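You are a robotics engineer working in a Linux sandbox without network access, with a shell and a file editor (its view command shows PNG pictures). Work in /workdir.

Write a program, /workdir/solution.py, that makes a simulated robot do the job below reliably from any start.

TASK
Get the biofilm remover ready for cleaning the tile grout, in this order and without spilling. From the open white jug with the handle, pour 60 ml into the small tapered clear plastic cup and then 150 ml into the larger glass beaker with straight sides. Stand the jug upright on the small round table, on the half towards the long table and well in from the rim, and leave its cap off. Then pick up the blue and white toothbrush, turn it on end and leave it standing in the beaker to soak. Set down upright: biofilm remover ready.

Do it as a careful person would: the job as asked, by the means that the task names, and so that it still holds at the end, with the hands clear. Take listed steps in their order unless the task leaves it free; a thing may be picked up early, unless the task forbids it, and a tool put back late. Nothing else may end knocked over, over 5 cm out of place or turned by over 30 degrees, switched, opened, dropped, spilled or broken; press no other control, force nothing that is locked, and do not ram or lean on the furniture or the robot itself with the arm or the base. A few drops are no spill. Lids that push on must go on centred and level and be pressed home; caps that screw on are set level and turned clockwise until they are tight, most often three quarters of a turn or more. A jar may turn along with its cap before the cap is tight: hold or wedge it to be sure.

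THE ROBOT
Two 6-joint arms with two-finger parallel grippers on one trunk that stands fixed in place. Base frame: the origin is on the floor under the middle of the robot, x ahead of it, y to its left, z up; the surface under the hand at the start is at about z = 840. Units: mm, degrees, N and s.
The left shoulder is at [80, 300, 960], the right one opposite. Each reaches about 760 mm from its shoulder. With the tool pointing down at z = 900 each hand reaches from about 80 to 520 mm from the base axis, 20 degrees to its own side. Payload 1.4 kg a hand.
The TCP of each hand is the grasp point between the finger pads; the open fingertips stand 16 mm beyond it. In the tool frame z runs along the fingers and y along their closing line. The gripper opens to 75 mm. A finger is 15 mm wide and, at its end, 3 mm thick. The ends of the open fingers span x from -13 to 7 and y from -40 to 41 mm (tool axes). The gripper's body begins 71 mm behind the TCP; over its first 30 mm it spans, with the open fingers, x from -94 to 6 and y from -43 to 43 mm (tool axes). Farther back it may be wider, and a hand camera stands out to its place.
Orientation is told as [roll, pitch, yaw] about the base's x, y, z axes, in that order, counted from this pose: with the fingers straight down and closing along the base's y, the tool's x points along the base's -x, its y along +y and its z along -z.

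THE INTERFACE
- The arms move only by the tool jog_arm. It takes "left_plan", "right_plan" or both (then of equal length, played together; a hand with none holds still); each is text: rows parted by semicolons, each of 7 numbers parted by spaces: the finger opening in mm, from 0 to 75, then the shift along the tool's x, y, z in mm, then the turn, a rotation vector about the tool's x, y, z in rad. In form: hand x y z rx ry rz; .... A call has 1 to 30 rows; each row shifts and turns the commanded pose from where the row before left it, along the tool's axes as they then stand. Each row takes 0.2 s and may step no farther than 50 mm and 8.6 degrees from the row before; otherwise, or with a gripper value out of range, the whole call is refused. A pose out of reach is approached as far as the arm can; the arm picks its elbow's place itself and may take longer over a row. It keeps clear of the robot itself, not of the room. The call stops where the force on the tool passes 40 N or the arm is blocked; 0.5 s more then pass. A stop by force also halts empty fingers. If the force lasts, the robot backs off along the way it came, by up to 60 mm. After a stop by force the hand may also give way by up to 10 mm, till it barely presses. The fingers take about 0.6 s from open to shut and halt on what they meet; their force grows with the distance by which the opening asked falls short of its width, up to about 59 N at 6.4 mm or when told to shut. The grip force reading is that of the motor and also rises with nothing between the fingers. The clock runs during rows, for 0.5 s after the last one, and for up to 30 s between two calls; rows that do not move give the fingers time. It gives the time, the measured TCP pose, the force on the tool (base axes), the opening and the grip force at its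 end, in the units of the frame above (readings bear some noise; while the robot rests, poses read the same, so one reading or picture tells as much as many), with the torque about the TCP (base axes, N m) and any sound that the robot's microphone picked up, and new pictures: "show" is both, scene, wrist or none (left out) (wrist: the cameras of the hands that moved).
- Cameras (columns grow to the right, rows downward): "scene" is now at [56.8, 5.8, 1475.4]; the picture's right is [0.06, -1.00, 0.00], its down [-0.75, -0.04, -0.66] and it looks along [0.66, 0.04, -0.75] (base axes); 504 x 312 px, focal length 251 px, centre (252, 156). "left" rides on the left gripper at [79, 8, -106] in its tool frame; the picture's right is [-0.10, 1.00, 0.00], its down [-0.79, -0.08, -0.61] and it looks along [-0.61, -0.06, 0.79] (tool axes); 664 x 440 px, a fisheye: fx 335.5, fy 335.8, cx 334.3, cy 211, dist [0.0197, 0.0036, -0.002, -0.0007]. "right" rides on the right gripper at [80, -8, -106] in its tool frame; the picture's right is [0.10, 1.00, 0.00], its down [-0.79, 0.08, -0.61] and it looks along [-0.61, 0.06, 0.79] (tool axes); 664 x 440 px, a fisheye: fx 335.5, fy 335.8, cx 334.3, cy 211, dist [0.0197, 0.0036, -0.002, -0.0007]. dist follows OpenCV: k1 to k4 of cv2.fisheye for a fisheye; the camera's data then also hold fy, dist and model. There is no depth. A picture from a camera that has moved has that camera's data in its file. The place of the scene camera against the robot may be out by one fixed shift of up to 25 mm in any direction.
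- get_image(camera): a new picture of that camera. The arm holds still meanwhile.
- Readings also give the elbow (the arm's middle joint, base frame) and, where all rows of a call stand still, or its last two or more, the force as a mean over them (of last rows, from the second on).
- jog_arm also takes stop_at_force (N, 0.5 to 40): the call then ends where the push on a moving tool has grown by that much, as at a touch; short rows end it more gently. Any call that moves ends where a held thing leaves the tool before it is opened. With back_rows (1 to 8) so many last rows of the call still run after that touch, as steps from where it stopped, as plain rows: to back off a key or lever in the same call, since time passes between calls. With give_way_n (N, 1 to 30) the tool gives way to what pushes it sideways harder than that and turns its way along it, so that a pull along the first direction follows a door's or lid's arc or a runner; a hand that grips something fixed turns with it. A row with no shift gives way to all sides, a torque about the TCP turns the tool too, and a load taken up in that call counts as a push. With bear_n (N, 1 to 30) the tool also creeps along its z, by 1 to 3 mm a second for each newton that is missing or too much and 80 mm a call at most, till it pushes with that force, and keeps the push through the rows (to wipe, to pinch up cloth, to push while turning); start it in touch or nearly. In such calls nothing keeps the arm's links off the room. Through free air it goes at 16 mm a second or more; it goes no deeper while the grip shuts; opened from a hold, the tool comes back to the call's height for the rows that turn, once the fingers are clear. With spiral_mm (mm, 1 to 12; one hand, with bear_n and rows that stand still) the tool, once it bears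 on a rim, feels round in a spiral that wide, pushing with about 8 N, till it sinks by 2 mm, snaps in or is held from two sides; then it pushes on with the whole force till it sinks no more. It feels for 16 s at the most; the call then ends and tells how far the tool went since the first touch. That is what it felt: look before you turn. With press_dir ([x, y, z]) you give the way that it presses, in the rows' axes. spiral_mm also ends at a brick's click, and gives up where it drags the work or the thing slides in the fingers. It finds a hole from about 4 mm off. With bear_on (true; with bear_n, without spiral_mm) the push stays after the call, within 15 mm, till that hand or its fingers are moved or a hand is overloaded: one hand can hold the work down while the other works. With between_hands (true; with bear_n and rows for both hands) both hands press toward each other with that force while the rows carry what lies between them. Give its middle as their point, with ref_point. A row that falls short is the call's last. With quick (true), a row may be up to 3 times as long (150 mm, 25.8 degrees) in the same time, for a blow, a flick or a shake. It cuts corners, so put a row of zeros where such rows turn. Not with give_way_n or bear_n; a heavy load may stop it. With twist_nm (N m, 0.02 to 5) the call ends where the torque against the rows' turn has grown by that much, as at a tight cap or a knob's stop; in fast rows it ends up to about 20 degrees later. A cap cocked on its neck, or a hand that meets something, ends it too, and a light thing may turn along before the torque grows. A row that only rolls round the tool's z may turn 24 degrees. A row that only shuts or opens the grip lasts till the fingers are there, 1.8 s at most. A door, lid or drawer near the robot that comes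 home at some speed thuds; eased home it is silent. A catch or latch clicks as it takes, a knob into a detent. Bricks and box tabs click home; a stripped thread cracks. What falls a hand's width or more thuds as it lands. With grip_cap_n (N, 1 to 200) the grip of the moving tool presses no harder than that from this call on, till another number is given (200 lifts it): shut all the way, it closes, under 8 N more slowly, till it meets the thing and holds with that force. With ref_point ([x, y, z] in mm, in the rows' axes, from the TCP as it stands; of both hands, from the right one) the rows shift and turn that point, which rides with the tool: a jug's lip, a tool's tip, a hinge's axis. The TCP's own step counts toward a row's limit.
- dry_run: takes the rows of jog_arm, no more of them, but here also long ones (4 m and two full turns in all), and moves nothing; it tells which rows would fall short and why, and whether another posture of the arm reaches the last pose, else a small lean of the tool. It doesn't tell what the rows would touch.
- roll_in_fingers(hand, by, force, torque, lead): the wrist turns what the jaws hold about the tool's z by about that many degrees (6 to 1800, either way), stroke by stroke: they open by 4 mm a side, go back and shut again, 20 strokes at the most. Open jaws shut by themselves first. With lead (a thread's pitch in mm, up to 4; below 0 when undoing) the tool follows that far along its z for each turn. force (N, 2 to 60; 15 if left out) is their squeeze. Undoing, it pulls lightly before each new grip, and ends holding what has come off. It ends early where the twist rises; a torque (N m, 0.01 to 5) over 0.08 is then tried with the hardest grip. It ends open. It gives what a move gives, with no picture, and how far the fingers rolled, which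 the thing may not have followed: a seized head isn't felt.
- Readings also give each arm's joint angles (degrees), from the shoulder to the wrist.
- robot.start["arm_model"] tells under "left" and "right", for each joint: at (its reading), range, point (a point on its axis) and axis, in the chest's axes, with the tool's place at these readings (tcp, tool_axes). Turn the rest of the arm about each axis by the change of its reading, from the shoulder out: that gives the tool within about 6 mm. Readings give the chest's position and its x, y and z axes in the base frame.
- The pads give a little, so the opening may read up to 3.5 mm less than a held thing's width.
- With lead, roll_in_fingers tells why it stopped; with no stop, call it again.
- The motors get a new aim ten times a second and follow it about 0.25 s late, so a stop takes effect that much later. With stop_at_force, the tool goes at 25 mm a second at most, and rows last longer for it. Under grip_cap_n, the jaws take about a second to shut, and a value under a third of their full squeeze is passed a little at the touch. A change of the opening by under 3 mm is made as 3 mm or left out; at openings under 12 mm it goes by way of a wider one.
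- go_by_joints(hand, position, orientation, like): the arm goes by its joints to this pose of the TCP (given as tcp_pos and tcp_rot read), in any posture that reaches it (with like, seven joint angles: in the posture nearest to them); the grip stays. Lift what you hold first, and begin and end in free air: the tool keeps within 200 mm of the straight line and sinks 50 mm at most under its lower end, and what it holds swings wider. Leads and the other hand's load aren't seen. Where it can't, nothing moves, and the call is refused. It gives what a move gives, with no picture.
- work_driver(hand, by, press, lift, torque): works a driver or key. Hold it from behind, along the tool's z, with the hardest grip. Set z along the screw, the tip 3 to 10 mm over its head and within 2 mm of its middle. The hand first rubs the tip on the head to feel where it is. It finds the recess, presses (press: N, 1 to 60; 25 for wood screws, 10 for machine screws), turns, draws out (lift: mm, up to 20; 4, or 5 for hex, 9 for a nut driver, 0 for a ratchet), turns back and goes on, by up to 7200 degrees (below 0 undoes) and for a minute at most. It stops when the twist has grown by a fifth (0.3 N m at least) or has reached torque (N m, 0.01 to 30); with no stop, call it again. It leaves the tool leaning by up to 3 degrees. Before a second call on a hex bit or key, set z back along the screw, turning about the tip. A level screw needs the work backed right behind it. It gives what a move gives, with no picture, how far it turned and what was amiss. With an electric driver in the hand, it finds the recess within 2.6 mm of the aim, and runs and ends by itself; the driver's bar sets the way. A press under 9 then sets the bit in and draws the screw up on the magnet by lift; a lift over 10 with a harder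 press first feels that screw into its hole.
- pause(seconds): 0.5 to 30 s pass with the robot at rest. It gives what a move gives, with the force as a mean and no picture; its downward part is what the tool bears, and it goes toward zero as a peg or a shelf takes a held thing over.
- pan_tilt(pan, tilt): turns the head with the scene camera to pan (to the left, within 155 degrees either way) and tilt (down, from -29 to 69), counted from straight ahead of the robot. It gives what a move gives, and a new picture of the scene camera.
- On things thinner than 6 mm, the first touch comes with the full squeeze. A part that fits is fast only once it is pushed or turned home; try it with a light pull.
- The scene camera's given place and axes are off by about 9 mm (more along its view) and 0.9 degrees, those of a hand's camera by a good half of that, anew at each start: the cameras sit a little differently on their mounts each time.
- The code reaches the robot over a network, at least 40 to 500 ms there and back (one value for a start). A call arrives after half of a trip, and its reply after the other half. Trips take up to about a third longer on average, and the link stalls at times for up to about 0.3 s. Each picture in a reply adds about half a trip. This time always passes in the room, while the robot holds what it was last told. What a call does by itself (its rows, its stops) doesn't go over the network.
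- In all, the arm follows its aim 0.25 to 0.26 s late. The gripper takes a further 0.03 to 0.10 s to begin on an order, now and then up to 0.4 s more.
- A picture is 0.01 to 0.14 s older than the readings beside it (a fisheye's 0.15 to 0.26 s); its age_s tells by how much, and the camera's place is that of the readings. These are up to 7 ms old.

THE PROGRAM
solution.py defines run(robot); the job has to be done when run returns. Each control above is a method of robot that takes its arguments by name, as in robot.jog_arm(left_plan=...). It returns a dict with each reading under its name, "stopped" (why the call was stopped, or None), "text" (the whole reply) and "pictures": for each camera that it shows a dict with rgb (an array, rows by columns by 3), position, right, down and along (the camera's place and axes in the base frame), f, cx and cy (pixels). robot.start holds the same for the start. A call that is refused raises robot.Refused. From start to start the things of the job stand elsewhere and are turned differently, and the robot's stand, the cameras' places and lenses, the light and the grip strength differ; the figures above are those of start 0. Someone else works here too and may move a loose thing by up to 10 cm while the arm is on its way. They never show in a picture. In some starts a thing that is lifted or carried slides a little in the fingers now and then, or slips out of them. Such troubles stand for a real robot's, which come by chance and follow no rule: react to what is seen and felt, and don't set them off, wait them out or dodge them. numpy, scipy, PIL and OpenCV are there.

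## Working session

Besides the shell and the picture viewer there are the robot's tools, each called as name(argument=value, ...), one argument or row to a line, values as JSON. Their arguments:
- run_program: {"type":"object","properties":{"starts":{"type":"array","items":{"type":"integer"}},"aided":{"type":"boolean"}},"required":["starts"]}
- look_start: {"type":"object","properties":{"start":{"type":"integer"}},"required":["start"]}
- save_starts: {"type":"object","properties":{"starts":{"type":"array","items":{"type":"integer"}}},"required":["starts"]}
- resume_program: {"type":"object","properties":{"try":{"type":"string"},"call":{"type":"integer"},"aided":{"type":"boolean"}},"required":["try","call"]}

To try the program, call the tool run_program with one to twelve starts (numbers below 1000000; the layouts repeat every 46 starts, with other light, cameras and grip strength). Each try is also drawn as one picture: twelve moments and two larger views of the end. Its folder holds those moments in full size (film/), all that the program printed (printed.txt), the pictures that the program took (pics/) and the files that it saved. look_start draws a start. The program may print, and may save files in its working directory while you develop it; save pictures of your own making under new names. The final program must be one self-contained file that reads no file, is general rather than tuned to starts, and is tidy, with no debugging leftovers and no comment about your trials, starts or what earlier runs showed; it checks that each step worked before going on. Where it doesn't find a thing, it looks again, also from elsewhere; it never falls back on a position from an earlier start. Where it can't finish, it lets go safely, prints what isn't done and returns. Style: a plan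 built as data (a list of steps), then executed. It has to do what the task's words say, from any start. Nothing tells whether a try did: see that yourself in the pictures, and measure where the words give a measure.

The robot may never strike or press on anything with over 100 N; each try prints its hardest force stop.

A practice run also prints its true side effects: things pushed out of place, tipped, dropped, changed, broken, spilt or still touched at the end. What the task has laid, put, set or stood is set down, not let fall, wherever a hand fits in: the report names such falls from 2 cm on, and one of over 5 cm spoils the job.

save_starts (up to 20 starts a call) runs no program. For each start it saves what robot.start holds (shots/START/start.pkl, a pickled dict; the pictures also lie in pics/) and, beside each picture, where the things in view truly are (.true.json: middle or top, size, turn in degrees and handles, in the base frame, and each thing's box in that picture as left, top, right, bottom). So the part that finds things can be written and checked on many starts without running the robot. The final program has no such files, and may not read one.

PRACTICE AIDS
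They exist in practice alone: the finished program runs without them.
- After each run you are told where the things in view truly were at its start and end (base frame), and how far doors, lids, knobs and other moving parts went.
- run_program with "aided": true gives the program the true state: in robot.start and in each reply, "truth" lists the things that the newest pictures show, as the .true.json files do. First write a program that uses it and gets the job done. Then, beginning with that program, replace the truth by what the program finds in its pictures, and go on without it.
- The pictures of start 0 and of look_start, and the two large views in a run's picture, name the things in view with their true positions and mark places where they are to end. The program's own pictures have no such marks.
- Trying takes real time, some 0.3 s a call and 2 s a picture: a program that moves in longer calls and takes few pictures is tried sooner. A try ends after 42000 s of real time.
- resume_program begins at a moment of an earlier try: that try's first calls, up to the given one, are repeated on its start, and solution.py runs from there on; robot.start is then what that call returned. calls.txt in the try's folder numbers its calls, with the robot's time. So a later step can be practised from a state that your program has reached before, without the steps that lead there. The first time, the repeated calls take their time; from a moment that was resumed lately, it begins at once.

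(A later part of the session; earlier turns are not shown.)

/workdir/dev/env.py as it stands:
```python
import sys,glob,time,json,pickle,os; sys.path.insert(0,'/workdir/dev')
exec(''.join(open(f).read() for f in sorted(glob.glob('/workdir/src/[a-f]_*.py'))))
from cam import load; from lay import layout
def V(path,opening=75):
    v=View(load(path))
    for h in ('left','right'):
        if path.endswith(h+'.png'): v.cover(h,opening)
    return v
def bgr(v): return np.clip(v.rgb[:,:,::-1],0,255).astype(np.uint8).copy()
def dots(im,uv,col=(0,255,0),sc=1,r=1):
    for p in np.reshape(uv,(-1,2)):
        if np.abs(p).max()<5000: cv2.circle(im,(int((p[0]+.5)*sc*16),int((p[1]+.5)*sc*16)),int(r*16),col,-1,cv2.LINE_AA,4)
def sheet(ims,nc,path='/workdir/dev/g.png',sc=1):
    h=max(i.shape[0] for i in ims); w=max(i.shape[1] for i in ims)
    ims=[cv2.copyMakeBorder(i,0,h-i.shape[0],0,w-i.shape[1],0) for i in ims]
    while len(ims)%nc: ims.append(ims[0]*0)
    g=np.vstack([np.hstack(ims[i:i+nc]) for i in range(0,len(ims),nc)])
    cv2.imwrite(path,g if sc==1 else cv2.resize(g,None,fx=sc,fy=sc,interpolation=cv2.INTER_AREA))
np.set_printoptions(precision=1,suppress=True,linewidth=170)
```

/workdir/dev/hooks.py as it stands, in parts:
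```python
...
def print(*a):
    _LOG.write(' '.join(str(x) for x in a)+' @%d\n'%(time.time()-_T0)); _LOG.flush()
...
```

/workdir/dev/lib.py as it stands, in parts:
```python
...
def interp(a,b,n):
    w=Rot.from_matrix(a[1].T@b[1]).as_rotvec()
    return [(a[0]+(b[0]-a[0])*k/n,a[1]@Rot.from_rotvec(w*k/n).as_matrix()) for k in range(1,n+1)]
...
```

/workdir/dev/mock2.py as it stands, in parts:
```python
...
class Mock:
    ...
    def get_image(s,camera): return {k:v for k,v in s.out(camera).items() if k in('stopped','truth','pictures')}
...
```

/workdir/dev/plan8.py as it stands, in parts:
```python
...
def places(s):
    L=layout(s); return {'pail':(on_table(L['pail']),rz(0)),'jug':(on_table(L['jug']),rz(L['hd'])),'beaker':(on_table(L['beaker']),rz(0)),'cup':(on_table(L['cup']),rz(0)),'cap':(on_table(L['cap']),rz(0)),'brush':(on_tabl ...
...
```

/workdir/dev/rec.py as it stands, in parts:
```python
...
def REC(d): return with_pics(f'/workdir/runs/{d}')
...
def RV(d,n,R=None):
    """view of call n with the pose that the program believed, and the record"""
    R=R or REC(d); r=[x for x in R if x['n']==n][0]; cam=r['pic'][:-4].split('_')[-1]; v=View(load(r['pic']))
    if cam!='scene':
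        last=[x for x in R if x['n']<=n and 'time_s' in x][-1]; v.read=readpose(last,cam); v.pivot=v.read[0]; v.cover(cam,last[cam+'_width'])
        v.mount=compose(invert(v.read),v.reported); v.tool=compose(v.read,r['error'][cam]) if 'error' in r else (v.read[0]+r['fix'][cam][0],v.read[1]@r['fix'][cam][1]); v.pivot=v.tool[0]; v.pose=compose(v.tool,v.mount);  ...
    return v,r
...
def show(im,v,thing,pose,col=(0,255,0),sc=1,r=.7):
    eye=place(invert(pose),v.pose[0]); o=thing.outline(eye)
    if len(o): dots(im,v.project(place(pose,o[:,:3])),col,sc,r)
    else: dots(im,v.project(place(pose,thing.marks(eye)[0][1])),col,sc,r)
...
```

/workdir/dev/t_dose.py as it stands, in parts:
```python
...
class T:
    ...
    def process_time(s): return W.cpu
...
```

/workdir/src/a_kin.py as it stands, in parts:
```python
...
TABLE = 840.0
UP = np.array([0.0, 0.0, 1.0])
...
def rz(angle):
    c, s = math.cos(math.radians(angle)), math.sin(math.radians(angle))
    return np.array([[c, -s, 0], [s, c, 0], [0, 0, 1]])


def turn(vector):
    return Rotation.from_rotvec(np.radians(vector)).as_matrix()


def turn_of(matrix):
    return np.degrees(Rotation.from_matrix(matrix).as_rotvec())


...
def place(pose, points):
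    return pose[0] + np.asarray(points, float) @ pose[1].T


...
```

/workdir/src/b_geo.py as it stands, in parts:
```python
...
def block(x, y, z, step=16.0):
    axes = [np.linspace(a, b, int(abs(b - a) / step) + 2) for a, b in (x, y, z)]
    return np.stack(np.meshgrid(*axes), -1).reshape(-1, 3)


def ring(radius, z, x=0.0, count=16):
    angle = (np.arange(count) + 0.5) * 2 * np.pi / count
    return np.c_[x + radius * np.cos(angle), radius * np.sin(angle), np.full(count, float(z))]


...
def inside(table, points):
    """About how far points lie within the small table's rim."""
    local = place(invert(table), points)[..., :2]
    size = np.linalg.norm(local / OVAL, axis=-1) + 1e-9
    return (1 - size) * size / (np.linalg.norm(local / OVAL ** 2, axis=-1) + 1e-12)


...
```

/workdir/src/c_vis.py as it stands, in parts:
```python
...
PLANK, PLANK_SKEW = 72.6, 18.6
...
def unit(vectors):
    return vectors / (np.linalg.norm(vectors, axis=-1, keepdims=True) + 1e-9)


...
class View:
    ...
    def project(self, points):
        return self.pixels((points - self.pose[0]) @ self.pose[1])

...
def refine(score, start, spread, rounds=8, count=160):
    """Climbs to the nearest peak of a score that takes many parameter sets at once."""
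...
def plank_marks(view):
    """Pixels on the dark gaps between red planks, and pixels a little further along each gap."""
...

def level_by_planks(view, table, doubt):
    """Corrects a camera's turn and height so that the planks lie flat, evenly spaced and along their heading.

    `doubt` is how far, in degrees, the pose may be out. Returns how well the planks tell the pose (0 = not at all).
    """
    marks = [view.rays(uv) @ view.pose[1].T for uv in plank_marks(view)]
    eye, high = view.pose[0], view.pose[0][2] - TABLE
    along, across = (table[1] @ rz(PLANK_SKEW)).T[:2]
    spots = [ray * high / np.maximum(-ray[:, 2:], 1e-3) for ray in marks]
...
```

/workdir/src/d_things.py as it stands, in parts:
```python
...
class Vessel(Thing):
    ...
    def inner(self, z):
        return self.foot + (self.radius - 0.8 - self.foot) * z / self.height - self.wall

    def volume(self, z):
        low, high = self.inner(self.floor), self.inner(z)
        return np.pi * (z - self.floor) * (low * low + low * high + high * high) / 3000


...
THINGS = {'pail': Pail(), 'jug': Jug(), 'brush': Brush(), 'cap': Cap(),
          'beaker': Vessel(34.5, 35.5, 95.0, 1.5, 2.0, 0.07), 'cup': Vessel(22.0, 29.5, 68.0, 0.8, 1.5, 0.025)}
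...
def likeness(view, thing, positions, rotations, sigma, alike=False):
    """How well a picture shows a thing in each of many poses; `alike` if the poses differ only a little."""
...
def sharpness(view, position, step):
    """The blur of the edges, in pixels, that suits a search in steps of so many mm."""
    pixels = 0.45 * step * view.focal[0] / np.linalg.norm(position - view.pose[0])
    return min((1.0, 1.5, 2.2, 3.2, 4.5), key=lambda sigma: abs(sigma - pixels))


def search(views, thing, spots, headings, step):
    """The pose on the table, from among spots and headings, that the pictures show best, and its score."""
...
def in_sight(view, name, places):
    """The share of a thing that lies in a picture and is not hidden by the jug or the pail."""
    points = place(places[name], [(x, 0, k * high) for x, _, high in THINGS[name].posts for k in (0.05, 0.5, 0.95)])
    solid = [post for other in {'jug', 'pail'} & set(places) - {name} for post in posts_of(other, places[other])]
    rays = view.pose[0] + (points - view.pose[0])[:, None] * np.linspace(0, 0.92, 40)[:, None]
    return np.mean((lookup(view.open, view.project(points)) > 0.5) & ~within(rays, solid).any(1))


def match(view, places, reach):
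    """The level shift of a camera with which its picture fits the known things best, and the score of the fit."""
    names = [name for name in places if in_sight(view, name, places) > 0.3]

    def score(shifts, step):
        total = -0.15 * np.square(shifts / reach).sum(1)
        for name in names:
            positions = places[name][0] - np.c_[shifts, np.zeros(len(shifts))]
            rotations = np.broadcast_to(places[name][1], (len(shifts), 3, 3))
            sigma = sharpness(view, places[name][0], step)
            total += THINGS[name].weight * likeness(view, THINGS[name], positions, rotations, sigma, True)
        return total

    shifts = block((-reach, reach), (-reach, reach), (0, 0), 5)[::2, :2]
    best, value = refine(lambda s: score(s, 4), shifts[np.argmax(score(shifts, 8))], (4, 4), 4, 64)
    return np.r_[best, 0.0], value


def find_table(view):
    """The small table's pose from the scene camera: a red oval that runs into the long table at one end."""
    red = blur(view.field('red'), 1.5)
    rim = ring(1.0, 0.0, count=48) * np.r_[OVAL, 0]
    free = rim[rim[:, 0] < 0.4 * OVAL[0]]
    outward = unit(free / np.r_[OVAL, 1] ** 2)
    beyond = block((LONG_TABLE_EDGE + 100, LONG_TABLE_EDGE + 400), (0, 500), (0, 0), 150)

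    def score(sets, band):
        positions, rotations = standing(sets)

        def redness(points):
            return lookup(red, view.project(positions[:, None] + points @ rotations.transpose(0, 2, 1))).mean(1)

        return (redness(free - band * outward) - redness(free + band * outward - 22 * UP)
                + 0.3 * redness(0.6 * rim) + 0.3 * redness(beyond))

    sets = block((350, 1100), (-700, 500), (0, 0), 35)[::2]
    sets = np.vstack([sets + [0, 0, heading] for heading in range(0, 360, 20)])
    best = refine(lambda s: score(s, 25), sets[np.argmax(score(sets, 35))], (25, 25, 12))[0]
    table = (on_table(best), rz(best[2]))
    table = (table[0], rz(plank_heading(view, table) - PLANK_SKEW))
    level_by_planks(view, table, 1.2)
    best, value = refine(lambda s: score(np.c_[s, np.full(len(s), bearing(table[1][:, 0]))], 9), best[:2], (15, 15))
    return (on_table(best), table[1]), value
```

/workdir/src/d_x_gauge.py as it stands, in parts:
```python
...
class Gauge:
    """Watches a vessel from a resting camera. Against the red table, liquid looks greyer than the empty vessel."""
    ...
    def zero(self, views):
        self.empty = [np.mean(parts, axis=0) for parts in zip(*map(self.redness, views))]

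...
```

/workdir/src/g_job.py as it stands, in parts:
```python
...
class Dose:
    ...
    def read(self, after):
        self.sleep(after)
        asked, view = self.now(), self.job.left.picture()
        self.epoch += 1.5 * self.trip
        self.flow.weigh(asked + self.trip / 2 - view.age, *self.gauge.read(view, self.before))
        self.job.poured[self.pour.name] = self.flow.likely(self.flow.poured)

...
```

```bash
cd /workdir && cp -r src bak/src_ctx9a && python3 - <<'E'
import re
p='src/c_vis.py'; s=open(p).read()
a=s.index('def level_by_planks')
s=s[:a]+'''def plank_poses(view, table, doubt):
    """Poses of a camera under which the planks lie flat, evenly spaced and along their heading, and how well they do.

    `doubt` is how far, in degrees, the camera's pose may be out.
    """
    marks = [view.rays(uv) @ view.pose[1].T for uv in plank_marks(view)]
    eye, high = view.pose[0], view.pose[0][2] - TABLE
    along, across = (table[1] @ rz(PLANK_SKEW)).T[:2]
    spots = [ray * high / np.maximum(-ray[:, 2:], 1e-3) for ray in marks]
    keep = ((marks[0][:, 2] < -0.17) & (inside(table, eye + spots[0]) > -40)
            & (np.abs(unit(spots[1] - spots[0]) @ along) > 0.92))
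    rays = marks[0][keep]
    if len(rays) < 60:
        return []
    rays = rays[np.linspace(0, len(rays) - 1, min(len(rays), 240)).astype(int)]
    limits = np.array([doubt, doubt, doubt, 3.0 + doubt])

    def phases(sets):
        turned = np.einsum('nij,mj->nmi', turn(sets[:, :3]), rays)
        return (turned @ across) * (high + sets[:, 3:4]) / np.maximum(-turned[..., 2], 0.05) * 2 * np.pi / PLANK

    def score(sets):
        return np.abs(np.exp(1j * phases(sets)).mean(1)) - 0.01 * np.square(sets / limits).sum(1)

    def polish(guess):
        reach = high / -(rays @ turn(guess[:3]).T)[:, 2]
        pixel = np.maximum(reach / view.focal[0] * np.hypot(1, reach / high * np.abs(rays @ across)), 0.5)

        def misses(p):
            return np.angle(np.exp(1j * (phases(p[None])[0] - p[4]))) * PLANK / (2 * np.pi) / pixel

        def softened(p, scale):
            miss = misses(p) / scale
            return np.r_[scale * np.sign(miss) * np.sqrt(np.log1p(miss ** 2)), 1.5 * p[:4] / limits]

        fit = np.r_[guess, np.angle(np.exp(1j * phases(guess[None])).mean())]
        for scale in (2.0, 1.0):
            fit = least_squares(softened, fit, args=(scale,), max_nfev=25).x
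        good = np.abs(misses(fit)) < 1.5
        lines = np.round((phases(fit[None])[0] - fit[4])[good] / (2 * np.pi))
        return fit[:4], good.mean() * (np.sum(np.unique(lines, return_counts=True)[1] >= 8) >= 3)

    sets = np.random.default_rng(0).standard_normal((2500, 4)) * limits
    scores, found = score(sets), []
    for _ in range(4):
        best = sets[np.argmax(scores)]
        scores[np.linalg.norm((sets - best) / limits, axis=1) < 0.7] = -9
        fit, flat = polish(refine(score, best, limits / 3, 6, 80)[0])
        if flat > 0.5 and np.linalg.norm(fit / limits) < 4.5 and all(np.linalg.norm(fit - old) > 1.5 for old, _ in found):
            found.append((fit, flat))
    return [((np.r_[(view.pivot + turn(fit[:3]) @ (eye - view.pivot))[:2], eye[2] + fit[3]], turn(fit[:3]) @ view.pose[1]),
             flat) for fit, flat in sorted(found, key=lambda one: -one[1])]
'''
open(p,'w').write(s)
p='src/d_things.py'; s=open(p).read()
a=s.index('def match('); b=s.index('def find_table')
s=s[:a]+'''def match(view, places, sets, spread):
    """The camera's pose with which its picture fits the known things best, and the score of the fit.

    The search starts from rows of a turn about the camera's pivot and a shift, each of about `spread`.
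    """
    names, spread = [name for name in places if in_sight(view, name, places) > 0.3], np.array(spread) + 1e-3

    def score(sets, step):
        total, back = -0.02 * np.square(sets / spread).sum(1), turn(-sets[:, :3])
        for name in names:
            position, rot = places[name]
            positions = view.pivot + np.einsum('nij,nj->ni', back, position - view.pivot - sets[:, 3:])
            total += THINGS[name].weight * likeness(view, THINGS[name], positions, back @ rot,
                                                    sharpness(view, position, step), True)
        return total

    best = sets[np.argmax(score(sets, 8))]
    for step, share in ((8, 0.4), (4, 0.2)):
        best, value = refine(lambda s: score(s, step), best, share * spread, 4, 96)
    return (view.pivot + turn(best[:3]) @ (view.pose[0] - view.pivot) + best[3:], turn(best[:3]) @ view.pose[1]), value


def match_level(view, places):
    """Like match, for a camera that is only out along the table."""
    shifts = block((-40, 40), (-40, 40), (0, 0), 5)[::2]
    return match(view, places, np.c_[0 * shifts, shifts], (0, 0, 0, 15, 15, 0))


def register(view, table, places):
    """Sets a camera's pose right by the planks and the known things; returns how well each of the two then fits."""
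    start, fits = view.pose, []
    for view.pose, flat in plank_poses(view, table, 3.5):
        pose, value = match_level(view, places)
        fits.append((pose if value > 0.6 else view.pose, flat, value))
    view.pose = start
    if places and max((flat + value for _, flat, value in fits), default=0.0) < 1.9:
        swings = block((-8, 8), (-8, 8), (0, 0), 0.8)[::2] @ np.array([start[1][:, 0], UP, UP])
        pose, value = match(view, places, np.c_[swings, 0 * swings], (3.5, 3.5, 3.5, 10, 10, 7))
        fits.append((pose if value > 0.6 else start, 0.0, value))
    view.pose, flat, value = max(fits, key=lambda fit: 0.3 * fit[1] + max(fit[2], 0.5), default=(start, 0.0, 0.0))
    return flat, value


'''+s[b:]
s=s.replace("    level_by_planks(view, table, 1.2)\n","    view.pose = next((pose for pose, _ in plank_poses(view, table, 1.2)), view.pose)\n")
open(p,'w').write(s)
E
cat > dev/t_reg.py <<'E'
exec(open('/workdir/dev/rec.py').read())
import re
for d in sys.argv[1:]:
    R=REC(d); log=open(f'/workdir/runs/{d}/log.txt').read()
    for r in R:
        if 'pic' in r and 'look' in r['stack'] and r['table'] is not None:
            v,_=RV(d,r['n'],R); p0=v.pose; t=time.process_time()
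            flat,val=register(v,r['table'],r['places'])
            m=re.search(r'\n *%d get_image.*\n.*planks ([\d.]+).*\n.*match \[.*\] ([-\d.]+)'%r['n'],log)
            print(d[2:],r['n'],r['pic'][-9:-4],r['stack'][-4][:6].ljust(6),'old',m and m.groups(),'new %.2f %.2f'%(flat,val),'turn',turn_of(v.pose[1]@p0[1].T),'sh',v.pose[0]-p0[0],'cpu %.1f'%(time.process_time()-t),flush=True)
E
(python3 dev/t_reg.py 026_start12 026_start8 026_start1 025_start12 025_start8 025_start2 > /tmp/r1.txt 2>&1 &  python3 dev/t_reg.py 026_start19 026_start26 026_start5 025_start19 025_start26 025_start31 > /tmp/r2.txt 2>&1; wait); cat /tmp/r1.txt /tmp/r2.txt | wc -l; cat /tmp/r1.txt /tmp/r2.txt | sed -E "s/[(),']//g; s/\[ +/[/g; s/  +/ /g" | awk '{ if (($7-$10)>0.12 || ($10-$7)>0.15 || $10<0.75 || $9<0.7) print }' | cut -c1-130 | head -90
```

```text
270
6_start12 83 _left g old 0.99 0.67 new 0.99 0.69 turn [1.9 2. -0.9] sh [-0.4 4.7 -9.1] cpu 0.4
6_start12 136 _left g old 0.71 0.25 new 0.67 1.28 turn [1.4 1.8 -0.4] sh [-2.7 35.4 15.9] cpu 0.4
6_start12 138 _left watch old 0.00 0.09 new 0.00 0.61 turn [7. 8.1 -3.4] sh [-7.8 6. 18.8] cpu 0.4
6_start12 140 _left g old 0.73 0.71 new 0.00 1.04 turn [2. 2.2 -3.2] sh [13.2 6.7 1.3] cpu 0.6
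6_start12 142 _left watch old 0.00 0.46 new 0.97 0.95 turn [-6.1 -6.4 -3.8] sh [44.2 -24.5 -9.3] cpu 0.3
6_start12 146 _left watch old 0.00 0.61 new 0.00 0.97 turn [3.7 1.7 -5.9] sh [9.6 15.9 -1.5] cpu 0.4
6_start12 170 _left survey old 0.00 0.27 new 1.00 0.70 turn [-7.6 -6.2 -3.2] sh [20. -12.7 10.6] cpu 0.6
6_start12 172 _left survey old 0.00 0.28 new 0.97 1.08 turn [-5.2 -2.6 -3.2] sh [20.1 -50.9 -14.5] cpu 0.4
6_start12 178 _left survey old 0.00 0.08 new 1.00 1.04 turn [-7.9 -7.5 -2.8] sh [11.2 -13.5 4.8] cpu 0.5
6_start12 180 _left survey old 0.00 0.01 new 1.00 0.23 turn [-5.8 -3.8 -2.8] sh [-1.9 11. -6.9] cpu 0.6
6_start12 213 _left g old 0.00 0.28 new 1.00 0.56 turn [-3.1 -7.2 -1. ] sh [-11.7 6.3 1.4] cpu 0.3
6_start12 215 _left g old 0.00 0.36 new 1.00 0.39 turn [-2.5 -7.5 -0.3] sh [-11.7 4.4 0.6] cpu 0.3
6_start8 44 right see old 0.00 0.78 new 0.99 1.17 turn [5.5 3.7 -0.5] sh [-3.5 4.2 -2.1] cpu 0.5
6_start8 59 right see old 0.00 0.87 new 0.98 2.13 turn [5.2 4.3 -0.8] sh [-1.3 -3.4 5.1] cpu 0.5
6_start8 64 right see old 0.00 0.94 new 0.95 1.88 turn [5.7 6.2 -0.8] sh [32.2 -7. -0.5] cpu 0.5
6_start8 80 _left g old 0.00 0.52 new 0.98 1.92 turn [-1.4 -7.9 -0.1] sh [11.4 0.8 19.7] cpu 0.5
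6_start8 120 _left g old 0.00 0.49 new 0.99 1.93 turn [-1.2 -7.7 -0.1] sh [18.8 5.4 20.4] cpu 0.5
6_start8 122 _left g old 0.74 0.65 new 0.00 1.59 turn [3.9 1. 1.2] sh [-11.5 5.5 6.1] cpu 0.7
6_start1 9 _left survey old 0.69 1.88 new 0.69 1.83 turn [2. -1.9 -0.8] sh [3.2 -5.1 -7.6] cpu 0.3
6_start1 117 right see old 0.87 1.75 new 0.87 1.91 turn [0.1 -2.6 1.2] sh [3.2 -13.9 7.3] cpu 0.4
6_start1 122 _left survey old 0.00 1.80 new 0.60 1.47 turn [4.5 -6.8 4.2] sh [-33.4 -23.9 5.2] cpu 0.4
6_start1 124 _left survey old 0.63 1.75 new 0.63 1.84 turn [2.8 -1.6 -2.4] sh [10.3 1.9 -5.3] cpu 0.4
6_start1 164 _left survey old 0.68 1.40 new 0.68 1.32 turn [-0.5 0.8 3.1] sh [-10. 26.1 4.8] cpu 0.4
6_start1 169 right survey old 0.86 1.98 new 0.86 1.82 turn [0.7 0.6 0.9] sh [12.5 17.3 5.4] cpu 0.5
6_start1 172 _left survey old 0.96 0.41 new 0.00 1.74 turn [-2.3 1.9 -1.1] sh [8.2 13.4 -4.1] cpu 0.7
6_start1 175 right see old 0.00 1.62 new 0.00 1.84 turn [-1.9 -0.7 0.8] sh [0.9 -2.7 0.4] cpu 0.6
6_start1 190 _left g old 0.59 0.93 new 0.00 1.60 turn [-2.4 -0.6 1.8] sh [2.1 14.3 -4.8] cpu 0.4
6_start1 192 _left watch old 0.00 0.97 new 0.00 1.05 turn [-2.7 0. -4.8] sh [10.6 7.2 -3.3] cpu 0.5
6_start1 194 _left g old 0.00 0.36 new 0.00 1.10 turn [7.1 5.6 4.9] sh [-16.8 13.7 12.9] cpu 0.3
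6_start1 196 _left g old 0.69 0.96 new 0.00 1.36 turn [6.1 3.7 2.4] sh [4.3 -6.6 14.8] cpu 0.5
6_start1 211 right see old 0.00 1.22 new 0.00 1.39 turn [-3.2 1.4 -1.5] sh [-18.4 1.3 12.7] cpu 0.4
5_start12 12 right see old 0.98 2.43 new 0.98 2.64 turn [-1.7 -1.5 0.1] sh [-23.3 1.3 0.1] cpu 0.3
5_start12 26 right see old 0.98 2.53 new 0.98 2.80 turn [0.1 -0.2 0.1] sh [2.1 0.3 -0.6] cpu 0.3
5_start12 121 right see old 0.95 3.05 new 0.00 2.08 turn [4.4 -3.3 -1.9] sh [-20.6 -0.5 -3.5] cpu 0.3
5_start12 136 right see old 0.92 2.97 new 0.00 2.25 turn [4.3 -3.4 -1.5] sh [-16.6 -4.8 -2.3] cpu 0.4
5_start12 150 right see old 0.94 3.07 new 0.00 2.08 turn [4.2 -3.1 -2.3] sh [-20.1 0.6 -2.9] cpu 0.4
5_start12 163 right see old 0.94 2.97 new 0.00 2.04 turn [5.2 -4.2 -1.5] sh [-18. -2.5 -1. ] cpu 0.4
5_start12 178 right see old 0.91 2.76 new 0.00 2.06 turn [5.4 -3.1 -1.1] sh [-5.2 -4. -1.3] cpu 0.3
5_start12 192 right see old 0.90 3.00 new 0.00 2.07 turn [5. -3.5 -1.9] sh [-16.4 -1.3 -4.8] cpu 0.3
5_start12 213 right see old 0.86 3.16 new 0.00 2.06 turn [5.5 -3. -1.1] sh [-13.5 -7.7 0.6] cpu 0.5
5_start12 237 right see old 0.90 2.99 new 0.90 3.18 turn [-0.3 0.5 -0.2] sh [-2.2 -0.7 1.5] cpu 0.4
5_start12 266 right see old 0.00 1.18 new 0.00 2.35 turn [5. -3.7 -0.2] sh [-0.7 -1.9 -5.2] cpu 0.3
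5_start12 273 right see old 0.79 3.05 new 0.79 3.21 turn [-1.2 1.6 -0.8] sh [-0.6 1. 5.6] cpu 0.4
5_start12 278 right see old 0.97 2.11 new 0.96 2.40 turn [1.7 -2.1 2.1] sh [2.8 -9.4 -10.7] cpu 0.4
5_start12 294 right see old 0.00 0.93 new 0.00 0.93 turn [-3.4 3.8 5. ] sh [-1.5 -12.3 12.2] cpu 0.2
5_start8 44 right see old 1.00 2.34 new 0.99 2.53 turn [-0.2 -0.3 -0.2] sh [1. -0.8 -5.3] cpu 0.6
5_start8 54 right see old 0.99 1.91 new 0.99 2.23 turn [0.5 0.6 -0.3] sh [15.4 -1.4 -6. ] cpu 0.5
5_start8 59 right see old 1.00 2.40 new 1.00 2.66 turn [-0.8 -0.3 0.1] sh [0.1 -2. -6.8] cpu 0.6
5_start8 69 right see old 0.98 1.99 new 0.99 2.31 turn [0.8 0.5 -0.1] sh [15.3 -1.7 -6.8] cpu 0.5
5_start8 74 right see old 0.99 2.44 new 0.99 2.68 turn [-0.8 -0.1 0.1] sh [-0.2 -2.4 -5.5] cpu 0.6
5_start8 79 right see old 1.00 1.83 new 1.00 2.01 turn [-1.2 -0.5 0.3] sh [-0.1 1.7 -7.4] cpu 0.5
5_start8 84 right see old 1.00 2.16 new 0.99 2.38 turn [1.6 1.2 -0.8] sh [1.6 3. -4.6] cpu 0.5
5_start8 89 right see old 1.00 2.35 new 1.00 2.56 turn [-1.3 -0.5 0.4] sh [-0.9 -2.8 -8.1] cpu 0.5
5_start8 102 right see old 0.97 1.94 new 0.98 1.42 turn [-0.4 -1.3 1. ] sh [3.1 -4.9 20.3] cpu 0.5
5_start8 107 right see old 0.99 2.22 new 0.99 2.49 turn [0.4 0.5 -0.4] sh [0.4 2.3 -4.9] cpu 0.6
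5_start2 7 _left survey old 0.69 1.64 new 0.69 1.68 turn [0.1 -3.4 -0. ] sh [8.2 3.7 2.6] cpu 0.5
5_start2 111 _left prepar old 0.72 1.27 new 0.72 1.87 turn [1.6 -0.7 0.8] sh [-6.4 -3.2 0.2] cpu 0.6
5_start2 157 right take_b old 0.75 0.81 new 0.00 1.55 turn [-1.3 1.9 -0.1] sh [-1.2 2.6 8.3] cpu 0.7
5_start2 159 right see old 0.92 0.51 new 0.00 1.09 turn [-1.5 1. -0.1] sh [-7.6 13. 8.4] cpu 0.7
5_start2 163 right take_b old 0.87 0.89 new 0.87 1.21 turn [0.1 1.7 0.8] sh [4.3 -0.4 9.3] cpu 0.4
5_start2 185 _left soak_b old 0.71 1.59 new 0.71 1.43 turn [-2.2 -1.7 -2.3] sh [-4.8 3.8 -8.3] cpu 0.6
6_start19 7 _left survey old 0.82 0.67 new 0.82 0.67 turn [2.2 1.5 -2.9] sh [-11.5 7.1 1.3] cpu 0.6
6_start19 164 right see old 0.92 0.70 new 0.92 0.70 turn [1.2 0. 0.2] sh [-11.8 13.2 -0. ] cpu 0.7
6_start26 52 _left g old 0.82 1.93 new 0.83 2.13 turn [1. -0.5 0.8] sh [0.7 13.9 9.4] cpu 0.5
6_start26 111 _left g old 0.71 0.73 new 0.72 1.34 turn [1. 0.8 1.1] sh [-4.3 2.3 10.6] cpu 0.4
6_start26 160 _left survey old 0.62 1.39 new 0.55 1.26 turn [-0.5 -0.9 -0.9] sh [-19.2 2.7 -5.3] cpu 0.7
6_start26 178 _left g old 0.69 0.95 new 0.69 1.27 turn [1.7 -0.2 1.6] sh [-0. 9. 16.3] cpu 0.6
6_start26 284 _left g old 0.66 2.13 new 0.66 2.15 turn [0.2 -0.5 -0.1] sh [6.8 8.3 1.8] cpu 0.5
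6_start5 115 _left survey old 0.77 0.92 new 0.00 1.00 turn [0.2 -0.5 -1.7] sh [-9.3 2.3 3.8] cpu 0.5
6_start5 117 _left survey old 0.70 0.93 new 0.69 0.98 turn [-0. -0.7 -1.2] sh [-1. 6.5 -7.4] cpu 0.3
6_start5 120 right survey old 0.99 0.71 new 0.99 0.72 turn [-0.3 -0.1 -1.1] sh [-7.7 -17.8 1.4] cpu 0.3
6_start5 132 _left survey old 0.00 0.32 new 0.00 0.39 turn [0. 0. 0.] sh [0. 0. 0.] cpu 0.3
6_start5 134 _left survey old 0.00 0.34 new 0.00 0.40 turn [0. 0. 0.] sh [0. 0. 0.] cpu 0.3
6_start5 137 right survey old 0.00 0.52 new 0.58 -0.12 turn [-0.5 -11.3 0.5] sh [-1.9 -0.9 4.3] cpu 0.3
6_start5 140 _left survey old 0.00 0.50 new 0.00 0.62 turn [0.8 -0.1 -4. ] sh [3.7 6.4 0.6] cpu 0.4
6_start5 143 right survey old 0.00 0.50 new 0.00 0.62 turn [-0.9 -0.9 0.1] sh [2.3 -0.5 2.9] cpu 0.2
5_start19 7 _left survey old 0.83 0.56 new 0.83 0.68 turn [2.1 1.4 -2.9] sh [-12. 5.7 -0.3] cpu 0.4
5_start19 12 right see old 0.96 0.96 new 0.96 1.17 turn [0.1 0.8 0.3] sh [-18.2 -4.6 1.8] cpu 0.4
5_start19 58 _left prepar old 0.93 0.54 new 0.00 0.93 turn [-3.2 -0.5 -2.4] sh [9.9 14.6 -17.1] cpu 0.5
5_start19 105 right see old 0.93 0.71 new 0.93 0.71 turn [0.8 -0.4 -0. ] sh [-21.9 -5.8 1.6] cpu 0.4
5_start19 107 right see old 0.99 0.55 new 0.99 0.55 turn [0.6 1.3 -0.5] sh [2.5 -0.2 4.4] cpu 0.2
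5_start19 109 right see old 0.88 0.59 new 0.88 0.67 turn [-0.1 -2.1 0.3] sh [20.8 18.3 -4.1] cpu 0.4
5_start19 121 right take_b old 0.00 1.63 new 0.00 1.99 turn [-1.4 1.7 0.2] sh [-13.5 -4.5 4.7] cpu 0.4
5_start19 142 _left soak_b old 1.00 1.68 new 1.00 1.84 turn [-0.2 0.3 -0.2] sh [2.8 -2.8 -6.6] cpu 0.4
5_start26 98 right see old 0.98 2.70 new 0.98 2.92 turn [0. -0.1 0. ] sh [-2.1 3. 6.9] cpu 0.5
5_start26 144 _left prepar old 0.75 1.10 new 0.79 2.20 turn [0.1 -0.2 0.2] sh [-1.2 2.5 -0.4] cpu 0.5
5_start26 187 right see old 0.98 1.76 new 0.98 2.10 turn [-4.5 -1.8 -0.7] sh [-5.7 8.2 6.8] cpu 0.5
5_start26 192 right take_b old 0.74 1.65 new 0.74 2.03 turn [0.2 1.1 0. ] sh [-0.2 -2.2 2.7] cpu 0.5
5_start31 9 _left survey old 0.65 1.85 new 0.65 1.88 turn [3.2 1.4 -1.1] sh [1.1 -7.4 -4.4] cpu 0.5
5_start31 67 right see old 0.96 3.39 new 0.96 3.16 turn [-0.3 -0.5 -0.2] sh [14.6 -15.2 12.1] cpu 0.5
```

```bash
cd /workdir && python3 - <<'E'
p='src/d_things.py'; s=open(p).read()
a=s.index('def register('); b=s.index('def find_table')
s=s[:a]+'''def register(view, table, places):
    """Sets a camera's pose right by the planks and the known things; returns how well each of the two then fits."""
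    start, levelled = view.pose, plank_poses(view, table, 3.5)
    swings = block((-9, 9), (-9, 9), (0, 0), 0.9)[::2] @ np.array([start[1][:, 0], UP, UP])
    pose, value = match(view, places, np.c_[swings, 0 * swings], (3.5, 3.5, 3.5, 10, 10, 7))
    fits = [(start, 0.0, 0.0)]
    if value > 0.7:
        view.pose = pose
        fits.append((pose, 0.0, value))
        levelled += plank_poses(view, table, 1.5)
    for view.pose, flat in levelled:
        pose, value = match_level(view, places)
        fits.append((pose if value > 0.6 else view.pose, flat, value))
    view.pose, flat, value = max(fits, key=lambda fit: 0.7 * fit[1] ** 2 + max(fit[2], 0.6))
    return flat, value


'''+s[b:]
open(p,'w').write(s)
E
cat > /tmp/go.sh <<'E'
cd /workdir
(python3 dev/t_reg.py 026_start12 026_start8 026_start1 025_start12 025_start8 025_start2 > /tmp/r1.txt 2>&1 &  python3 dev/t_reg.py 026_start19 026_start26 026_start5 025_start19 025_start26 025_start31 > /tmp/r2.txt 2>&1; wait); cat /tmp/r1.txt /tmp/r2.txt | sed -E "s/[(),']//g; s/\[ +/[/g; s/  +/ /g; s/ cpu.*//" | awk '{ if (($7-$10)>0.12 || $10<0.75 || $9<0.5 || ($2==136 && $1=="6_start12")) print }' | grep -v "6_start5 1[1-4]\|6_start1 1[2-9][0-9]\|6_start12 \(14\|1[78]\|2\)" | cut -c1-130 | head -60
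E
bash /tmp/go.sh
```

```text
6_start12 83 _left g old 0.99 0.67 new 0.99 0.69 turn [1.9 2. -0.9] sh [-0.4 4.7 -9.1]
6_start12 136 _left g old 0.71 0.25 new 0.00 1.96 turn [0.6 -0.1 -0.3] sh [3. 8.4 -1.7]
6_start12 138 _left watch old 0.00 0.09 new 0.00 0.00 turn [0. 0. 0.] sh [0. 0. 0.]
6_start1 211 right see old 0.00 1.22 new 0.00 1.36 turn [-3.1 1.9 -1.2] sh [-16.2 0.3 14.2]
5_start12 121 right see old 0.95 3.05 new 0.00 2.10 turn [4. -3.2 -1.8] sh [-19.7 0.8 -1.4]
5_start12 136 right see old 0.92 2.97 new 0.00 2.26 turn [4.2 -3.3 -1.4] sh [-16.2 -5. -1.9]
5_start12 150 right see old 0.94 3.07 new 0.00 2.08 turn [4.3 -3. -2.1] sh [-18.4 0.4 -3.8]
5_start12 163 right see old 0.94 2.97 new 0.00 2.11 turn [4.9 -3.6 -1.1] sh [-13.9 -3.1 2.6]
5_start12 178 right see old 0.91 2.76 new 0.00 2.03 turn [6. -3.3 -1.8] sh [-10.8 -7.5 -3.3]
5_start12 192 right see old 0.90 3.00 new 0.00 2.12 turn [4.5 -3.1 -1.6] sh [-13.8 -0.7 -0.7]
5_start12 213 right see old 0.86 3.16 new 0.00 1.97 turn [5.2 -3.6 -2.1] sh [-18.5 -1. -1.8]
5_start12 266 right see old 0.00 1.18 new 0.00 2.35 turn [4.9 -3.6 -0.2] sh [-0.7 -1.6 -4.7]
5_start12 294 right see old 0.00 0.93 new 0.00 0.93 turn [-3.5 3.9 4.7] sh [-2.1 -11.2 12.6]
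5_start8 102 right see old 0.97 1.94 new 0.98 1.42 turn [-0.4 -1.3 1. ] sh [3.1 -4.9 20.3]
5_start2 157 right take_b old 0.75 0.81 new 0.00 1.57 turn [-1.2 1.8 0.1] sh [-1. 1.8 7.7]
5_start2 185 _left soak_b old 0.71 1.59 new 0.87 1.36 turn [-2. -1.5 -2.1] sh [-6.9 5.3 -5.6]
6_start19 7 _left survey old 0.82 0.67 new 0.82 0.67 turn [2.2 1.5 -2.9] sh [-11.5 7.1 1.3]
6_start19 164 right see old 0.92 0.70 new 0.92 0.70 turn [1.2 0. 0.2] sh [-11.8 13.2 -0. ]
6_start26 160 _left survey old 0.62 1.39 new 0.62 1.21 turn [-1.2 0.5 -2.5] sh [-6.1 7.8 -6.3]
5_start19 7 _left survey old 0.83 0.56 new 0.83 0.68 turn [2.1 1.4 -2.9] sh [-12. 5.7 -0.3]
5_start19 58 _left prepar old 0.93 0.54 new 0.99 0.50 turn [-1.2 -0.5 -0.9] sh [7.2 12.7 -10.1]
5_start19 107 right see old 0.99 0.55 new 0.99 0.55 turn [0.6 1.3 -0.5] sh [2.5 -0.2 4.4]
5_start19 109 right see old 0.88 0.59 new 0.88 0.67 turn [-0.1 -2.1 0.3] sh [20.8 18.3 -4.1]
5_start19 121 right take_b old 0.00 1.63 new 0.00 1.98 turn [-0.9 1.8 0.2] sh [-12.9 -5.5 4.3]
5_start19 133 right see old 0.85 0.74 new 0.88 0.74 turn [-0.1 0.7 0.1] sh [20.5 2.9 -0.3]
5_start31 67 right see old 0.96 3.39 new 0.96 3.16 turn [-0.3 -0.5 -0.2] sh [14.6 -15.2 12.1]
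5_start31 307 right see old 0.00 0.44 new 0.95 0.51 turn [1.2 5.6 -8.7] sh [9.5 12.5 10.1]
5_start31 309 right take_b old 0.00 0.69 new 0.91 0.74 turn [-6.2 -0.5 -7.9] sh [15.2 28. 10.7]
5_start31 334 right see old 0.00 0.23 new 0.98 0.23 turn [5.6 1.6 -8.6] sh [14.1 2. 5.2]
5_start31 336 right see old 0.00 0.24 new 0.97 0.25 turn [5.6 1.5 -8.4] sh [13.8 1.8 4.7]
5_start31 338 right see old 0.00 0.22 new 0.97 0.22 turn [5.6 1.5 -8.2] sh [13.6 1.4 4.9]
5_start31 348 right survey old 0.00 0.41 new 0.97 0.26 turn [5.7 1.3 -8.7] sh [14.1 2.3 4.4]
5_start31 354 right survey old 0.00 0.44 new 0.98 0.22 turn [5.8 1. -8.6] sh [13.9 2.3 4.1]
```

```bash
cd /workdir && python3 - <<'E'
exec(open('/workdir/dev/rec.py').read())
ims=[]
for d,n in (('025_start12',121),('025_start12',266),('025_start31',334),('025_start8',102),('026_start12',138),('025_start19',107)):
    R=REC(d); v,r=RV(d,n,R); im=bgr(v)
    dots(im,plank_marks(v)[0],(255,0,255),1,.5)
    print(d,n,'fix',r['fix'][r['pic'][:-4].split('_')[-1]][0],turn_of(r['fix'][r['pic'][:-4].split('_')[-1]][1]),[round(f,2) for _,f in plank_poses(v,r['table'],5.0)])
    for k in r['places']: show(im,v,THINGS[k],r['places'][k],(0,255,0))
    print(register(v,r['table'],r['places']))
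    for k in r['places']: show(im,v,THINGS[k],r['places'][k],(255,255,0))
    ims.append(im[::-1,::-1].copy())
sheet(ims,3)
E
```

```text
025_start12 121 fix [  5.7   4.6 -37.2] [ 1.6  0.7 -1.1] [np.float64(0.95)]
(0.0, 2.0990370206414486)
025_start12 266 fix [-11.8 -15.3 -25.2] [ 1.6  0.8 -0.9] []
(0.0, 2.3521789243947677)
025_start31 334 fix [0.  0.  0.4] [-0.7 -6.3 -6.8] [np.float64(0.98)]
(np.float64(0.9791666666666666), 0.2334113505399881)
025_start8 102 fix [ -3.1   1.1 -48.8] [ 1.1  5.1 -3.5] [np.float64(0.98)]
(np.float64(0.9791666666666666), 1.415372624645058)
026_start12 138 fix [-9.   7.7 19.2] [-1.1  2.1 -4.5] []
(0.0, 0.0)
025_start19 107 fix [0.  0.  0.7] [-1.8  0.   0.3] [np.float64(0.99)]
(np.float64(0.9916666666666667), 0.5529195865037804)
```

View /workdir/dev/g.png

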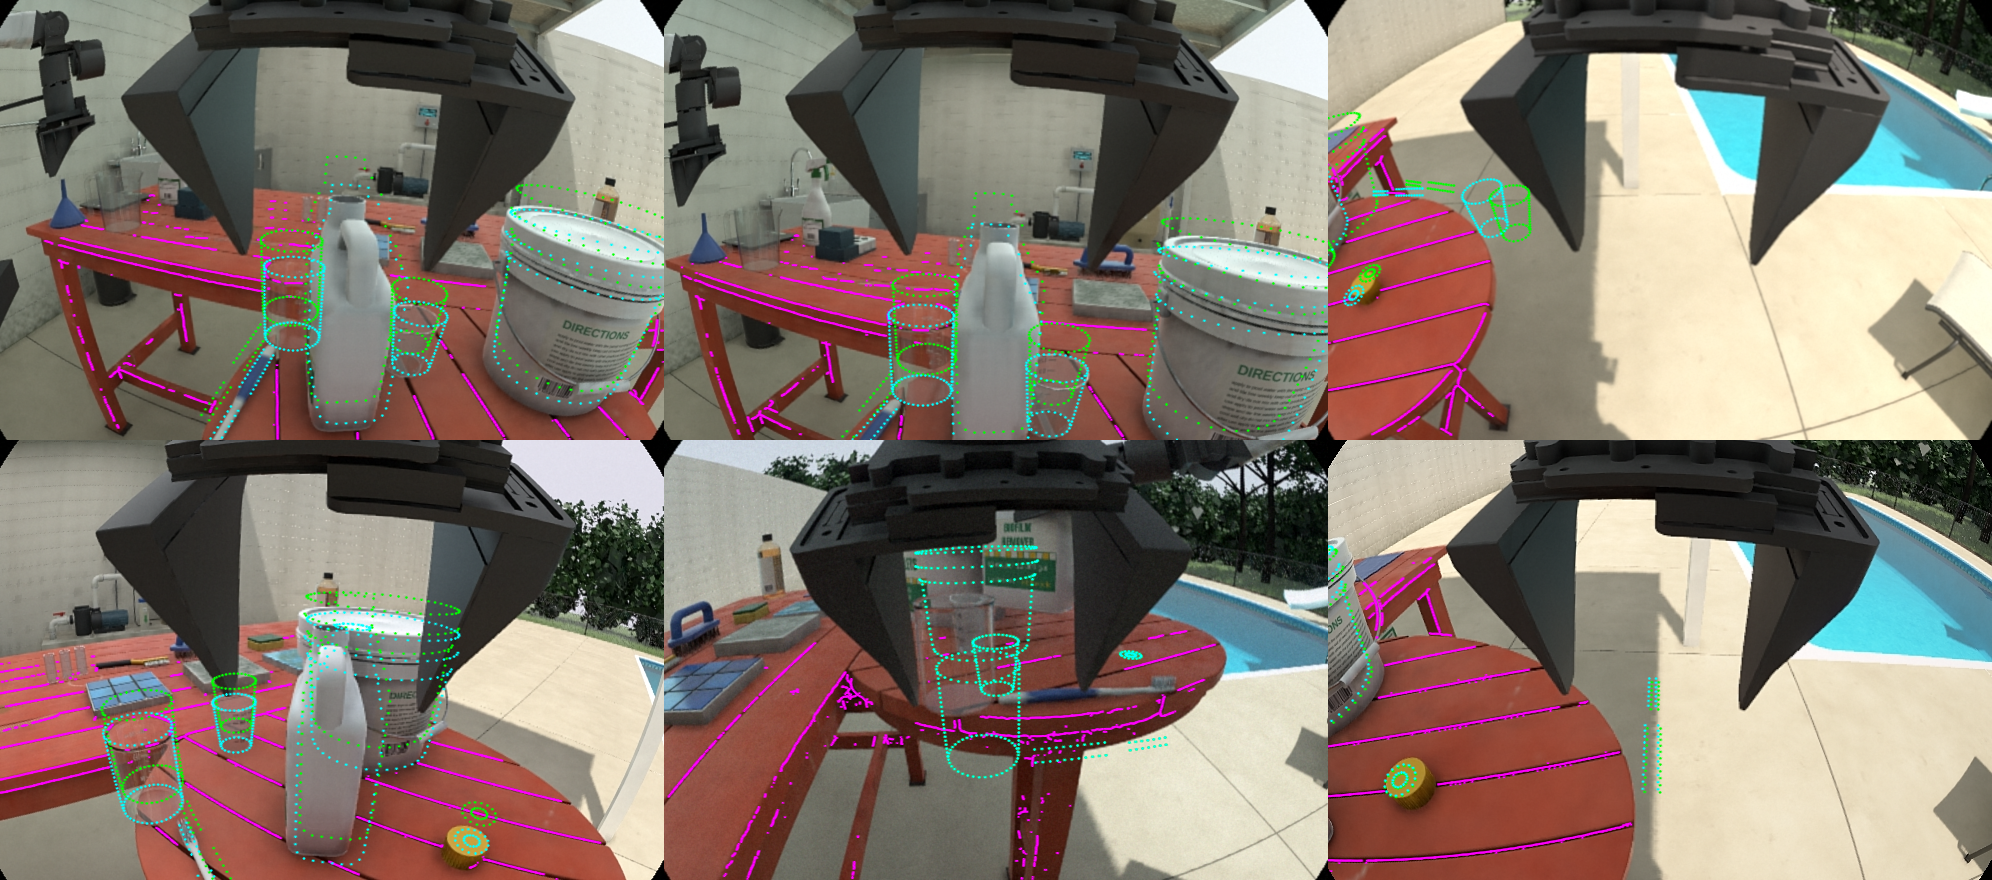

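```bash
cd /workdir && cat > dev/gd.py <<'E'
exec(open('/workdir/dev/rec.py').read())
def doses(d):
    """(name, gauge, zero views, [(rec, view)]) for each dose of a run"""
    R=REC(d); out=[]; zs=[]
    for r in R:
        if 'pic' not in r: continue
        if r['stack'][-2]=='__init__':
            if len(zs)==3: zs=[]
            zs.append(RV(d,r['n'],R)[0])
            if len(zs)==3: out.append(dict(run=d,zero=zs,reads=[],places=r['places']))
        elif 'dose' in r: out[-1]['reads'].append((r,RV(d,r['n'],R)[0])); out[-1]['name']=r['dose']['name']
    for o in out:
        if 'name' in o:
            o['pose']=o['places'][o['name']]; o['vessel']=THINGS[o['name']]
            o['gauge']=Gauge(o['zero'][0],o['vessel'],o['pose']); o['gauge'].zero(o['zero'])
    return [o for o in out if 'name' in o]
def vcrop(o,v,size=200,marks=False,gain=1.0):
    ves=o['vessel']; c=v.project(place(o['pose'],[0,0,ves.height*.55])); h=int(np.linalg.norm(v.project(place(o['pose'],[0,0,ves.height]))-v.project(o['pose'][0]))*.85)
    im=np.clip(v.rgb[:,:,::-1]*gain,0,255).astype(np.uint8); sc=size/(2*h)
    M=np.array([[-sc,0,size*.4+sc*c[0]],[0,-sc,size/2+sc*c[1]]]); im=cv2.warpAffine(im,M,(int(size*.8),size),flags=cv2.INTER_CUBIC)
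    if marks:
        for ml in ((30,60,90) if o['name']=='cup' else (50,100,150,200)):
            z=np.interp(ml,ves.volume(np.arange(90.)),np.arange(90.))
            for p in v.project(place(o['pose'],ring(ves.inner(z),z,count=24))): cv2.circle(im,tuple((M@np.r_[p,1]).round().astype(int)),1,(0,255,255) if ml in(60,150) else (255,255,0),-1)
    return im
E
python3 - <<'E'
exec(open('/workdir/dev/gd.py').read())
ims=[]
for d in ('026_start12','026_start19','026_start26'):
    for o in doses(d):
        n=len(o['reads']); g=110/np.mean(vcrop(o,o['zero'][0]))
        row=[vcrop(o,o['zero'][0],250,False,g)]+[vcrop(o,o['reads'][int(k)][1],250,False,g) for k in np.linspace(n*.25,n-1,7)]+[vcrop(o,o['reads'][-1][1],250,True,g)]
        for im,k in zip(row[1:],np.linspace(n*.25,n-1,7)): cv2.putText(im,'%d:%.0f'%(k,o['reads'][int(k)][0]['dose']['poured']),(2,14),0,.5,(0,255,255),1)
        ims+=row; print(d,o['name'],n)
sheet(ims,9)
E
```

```text
026_start12 cup 10
026_start19 cup 24
026_start19 beaker 17
026_start26 cup 13
026_start26 beaker 20
```

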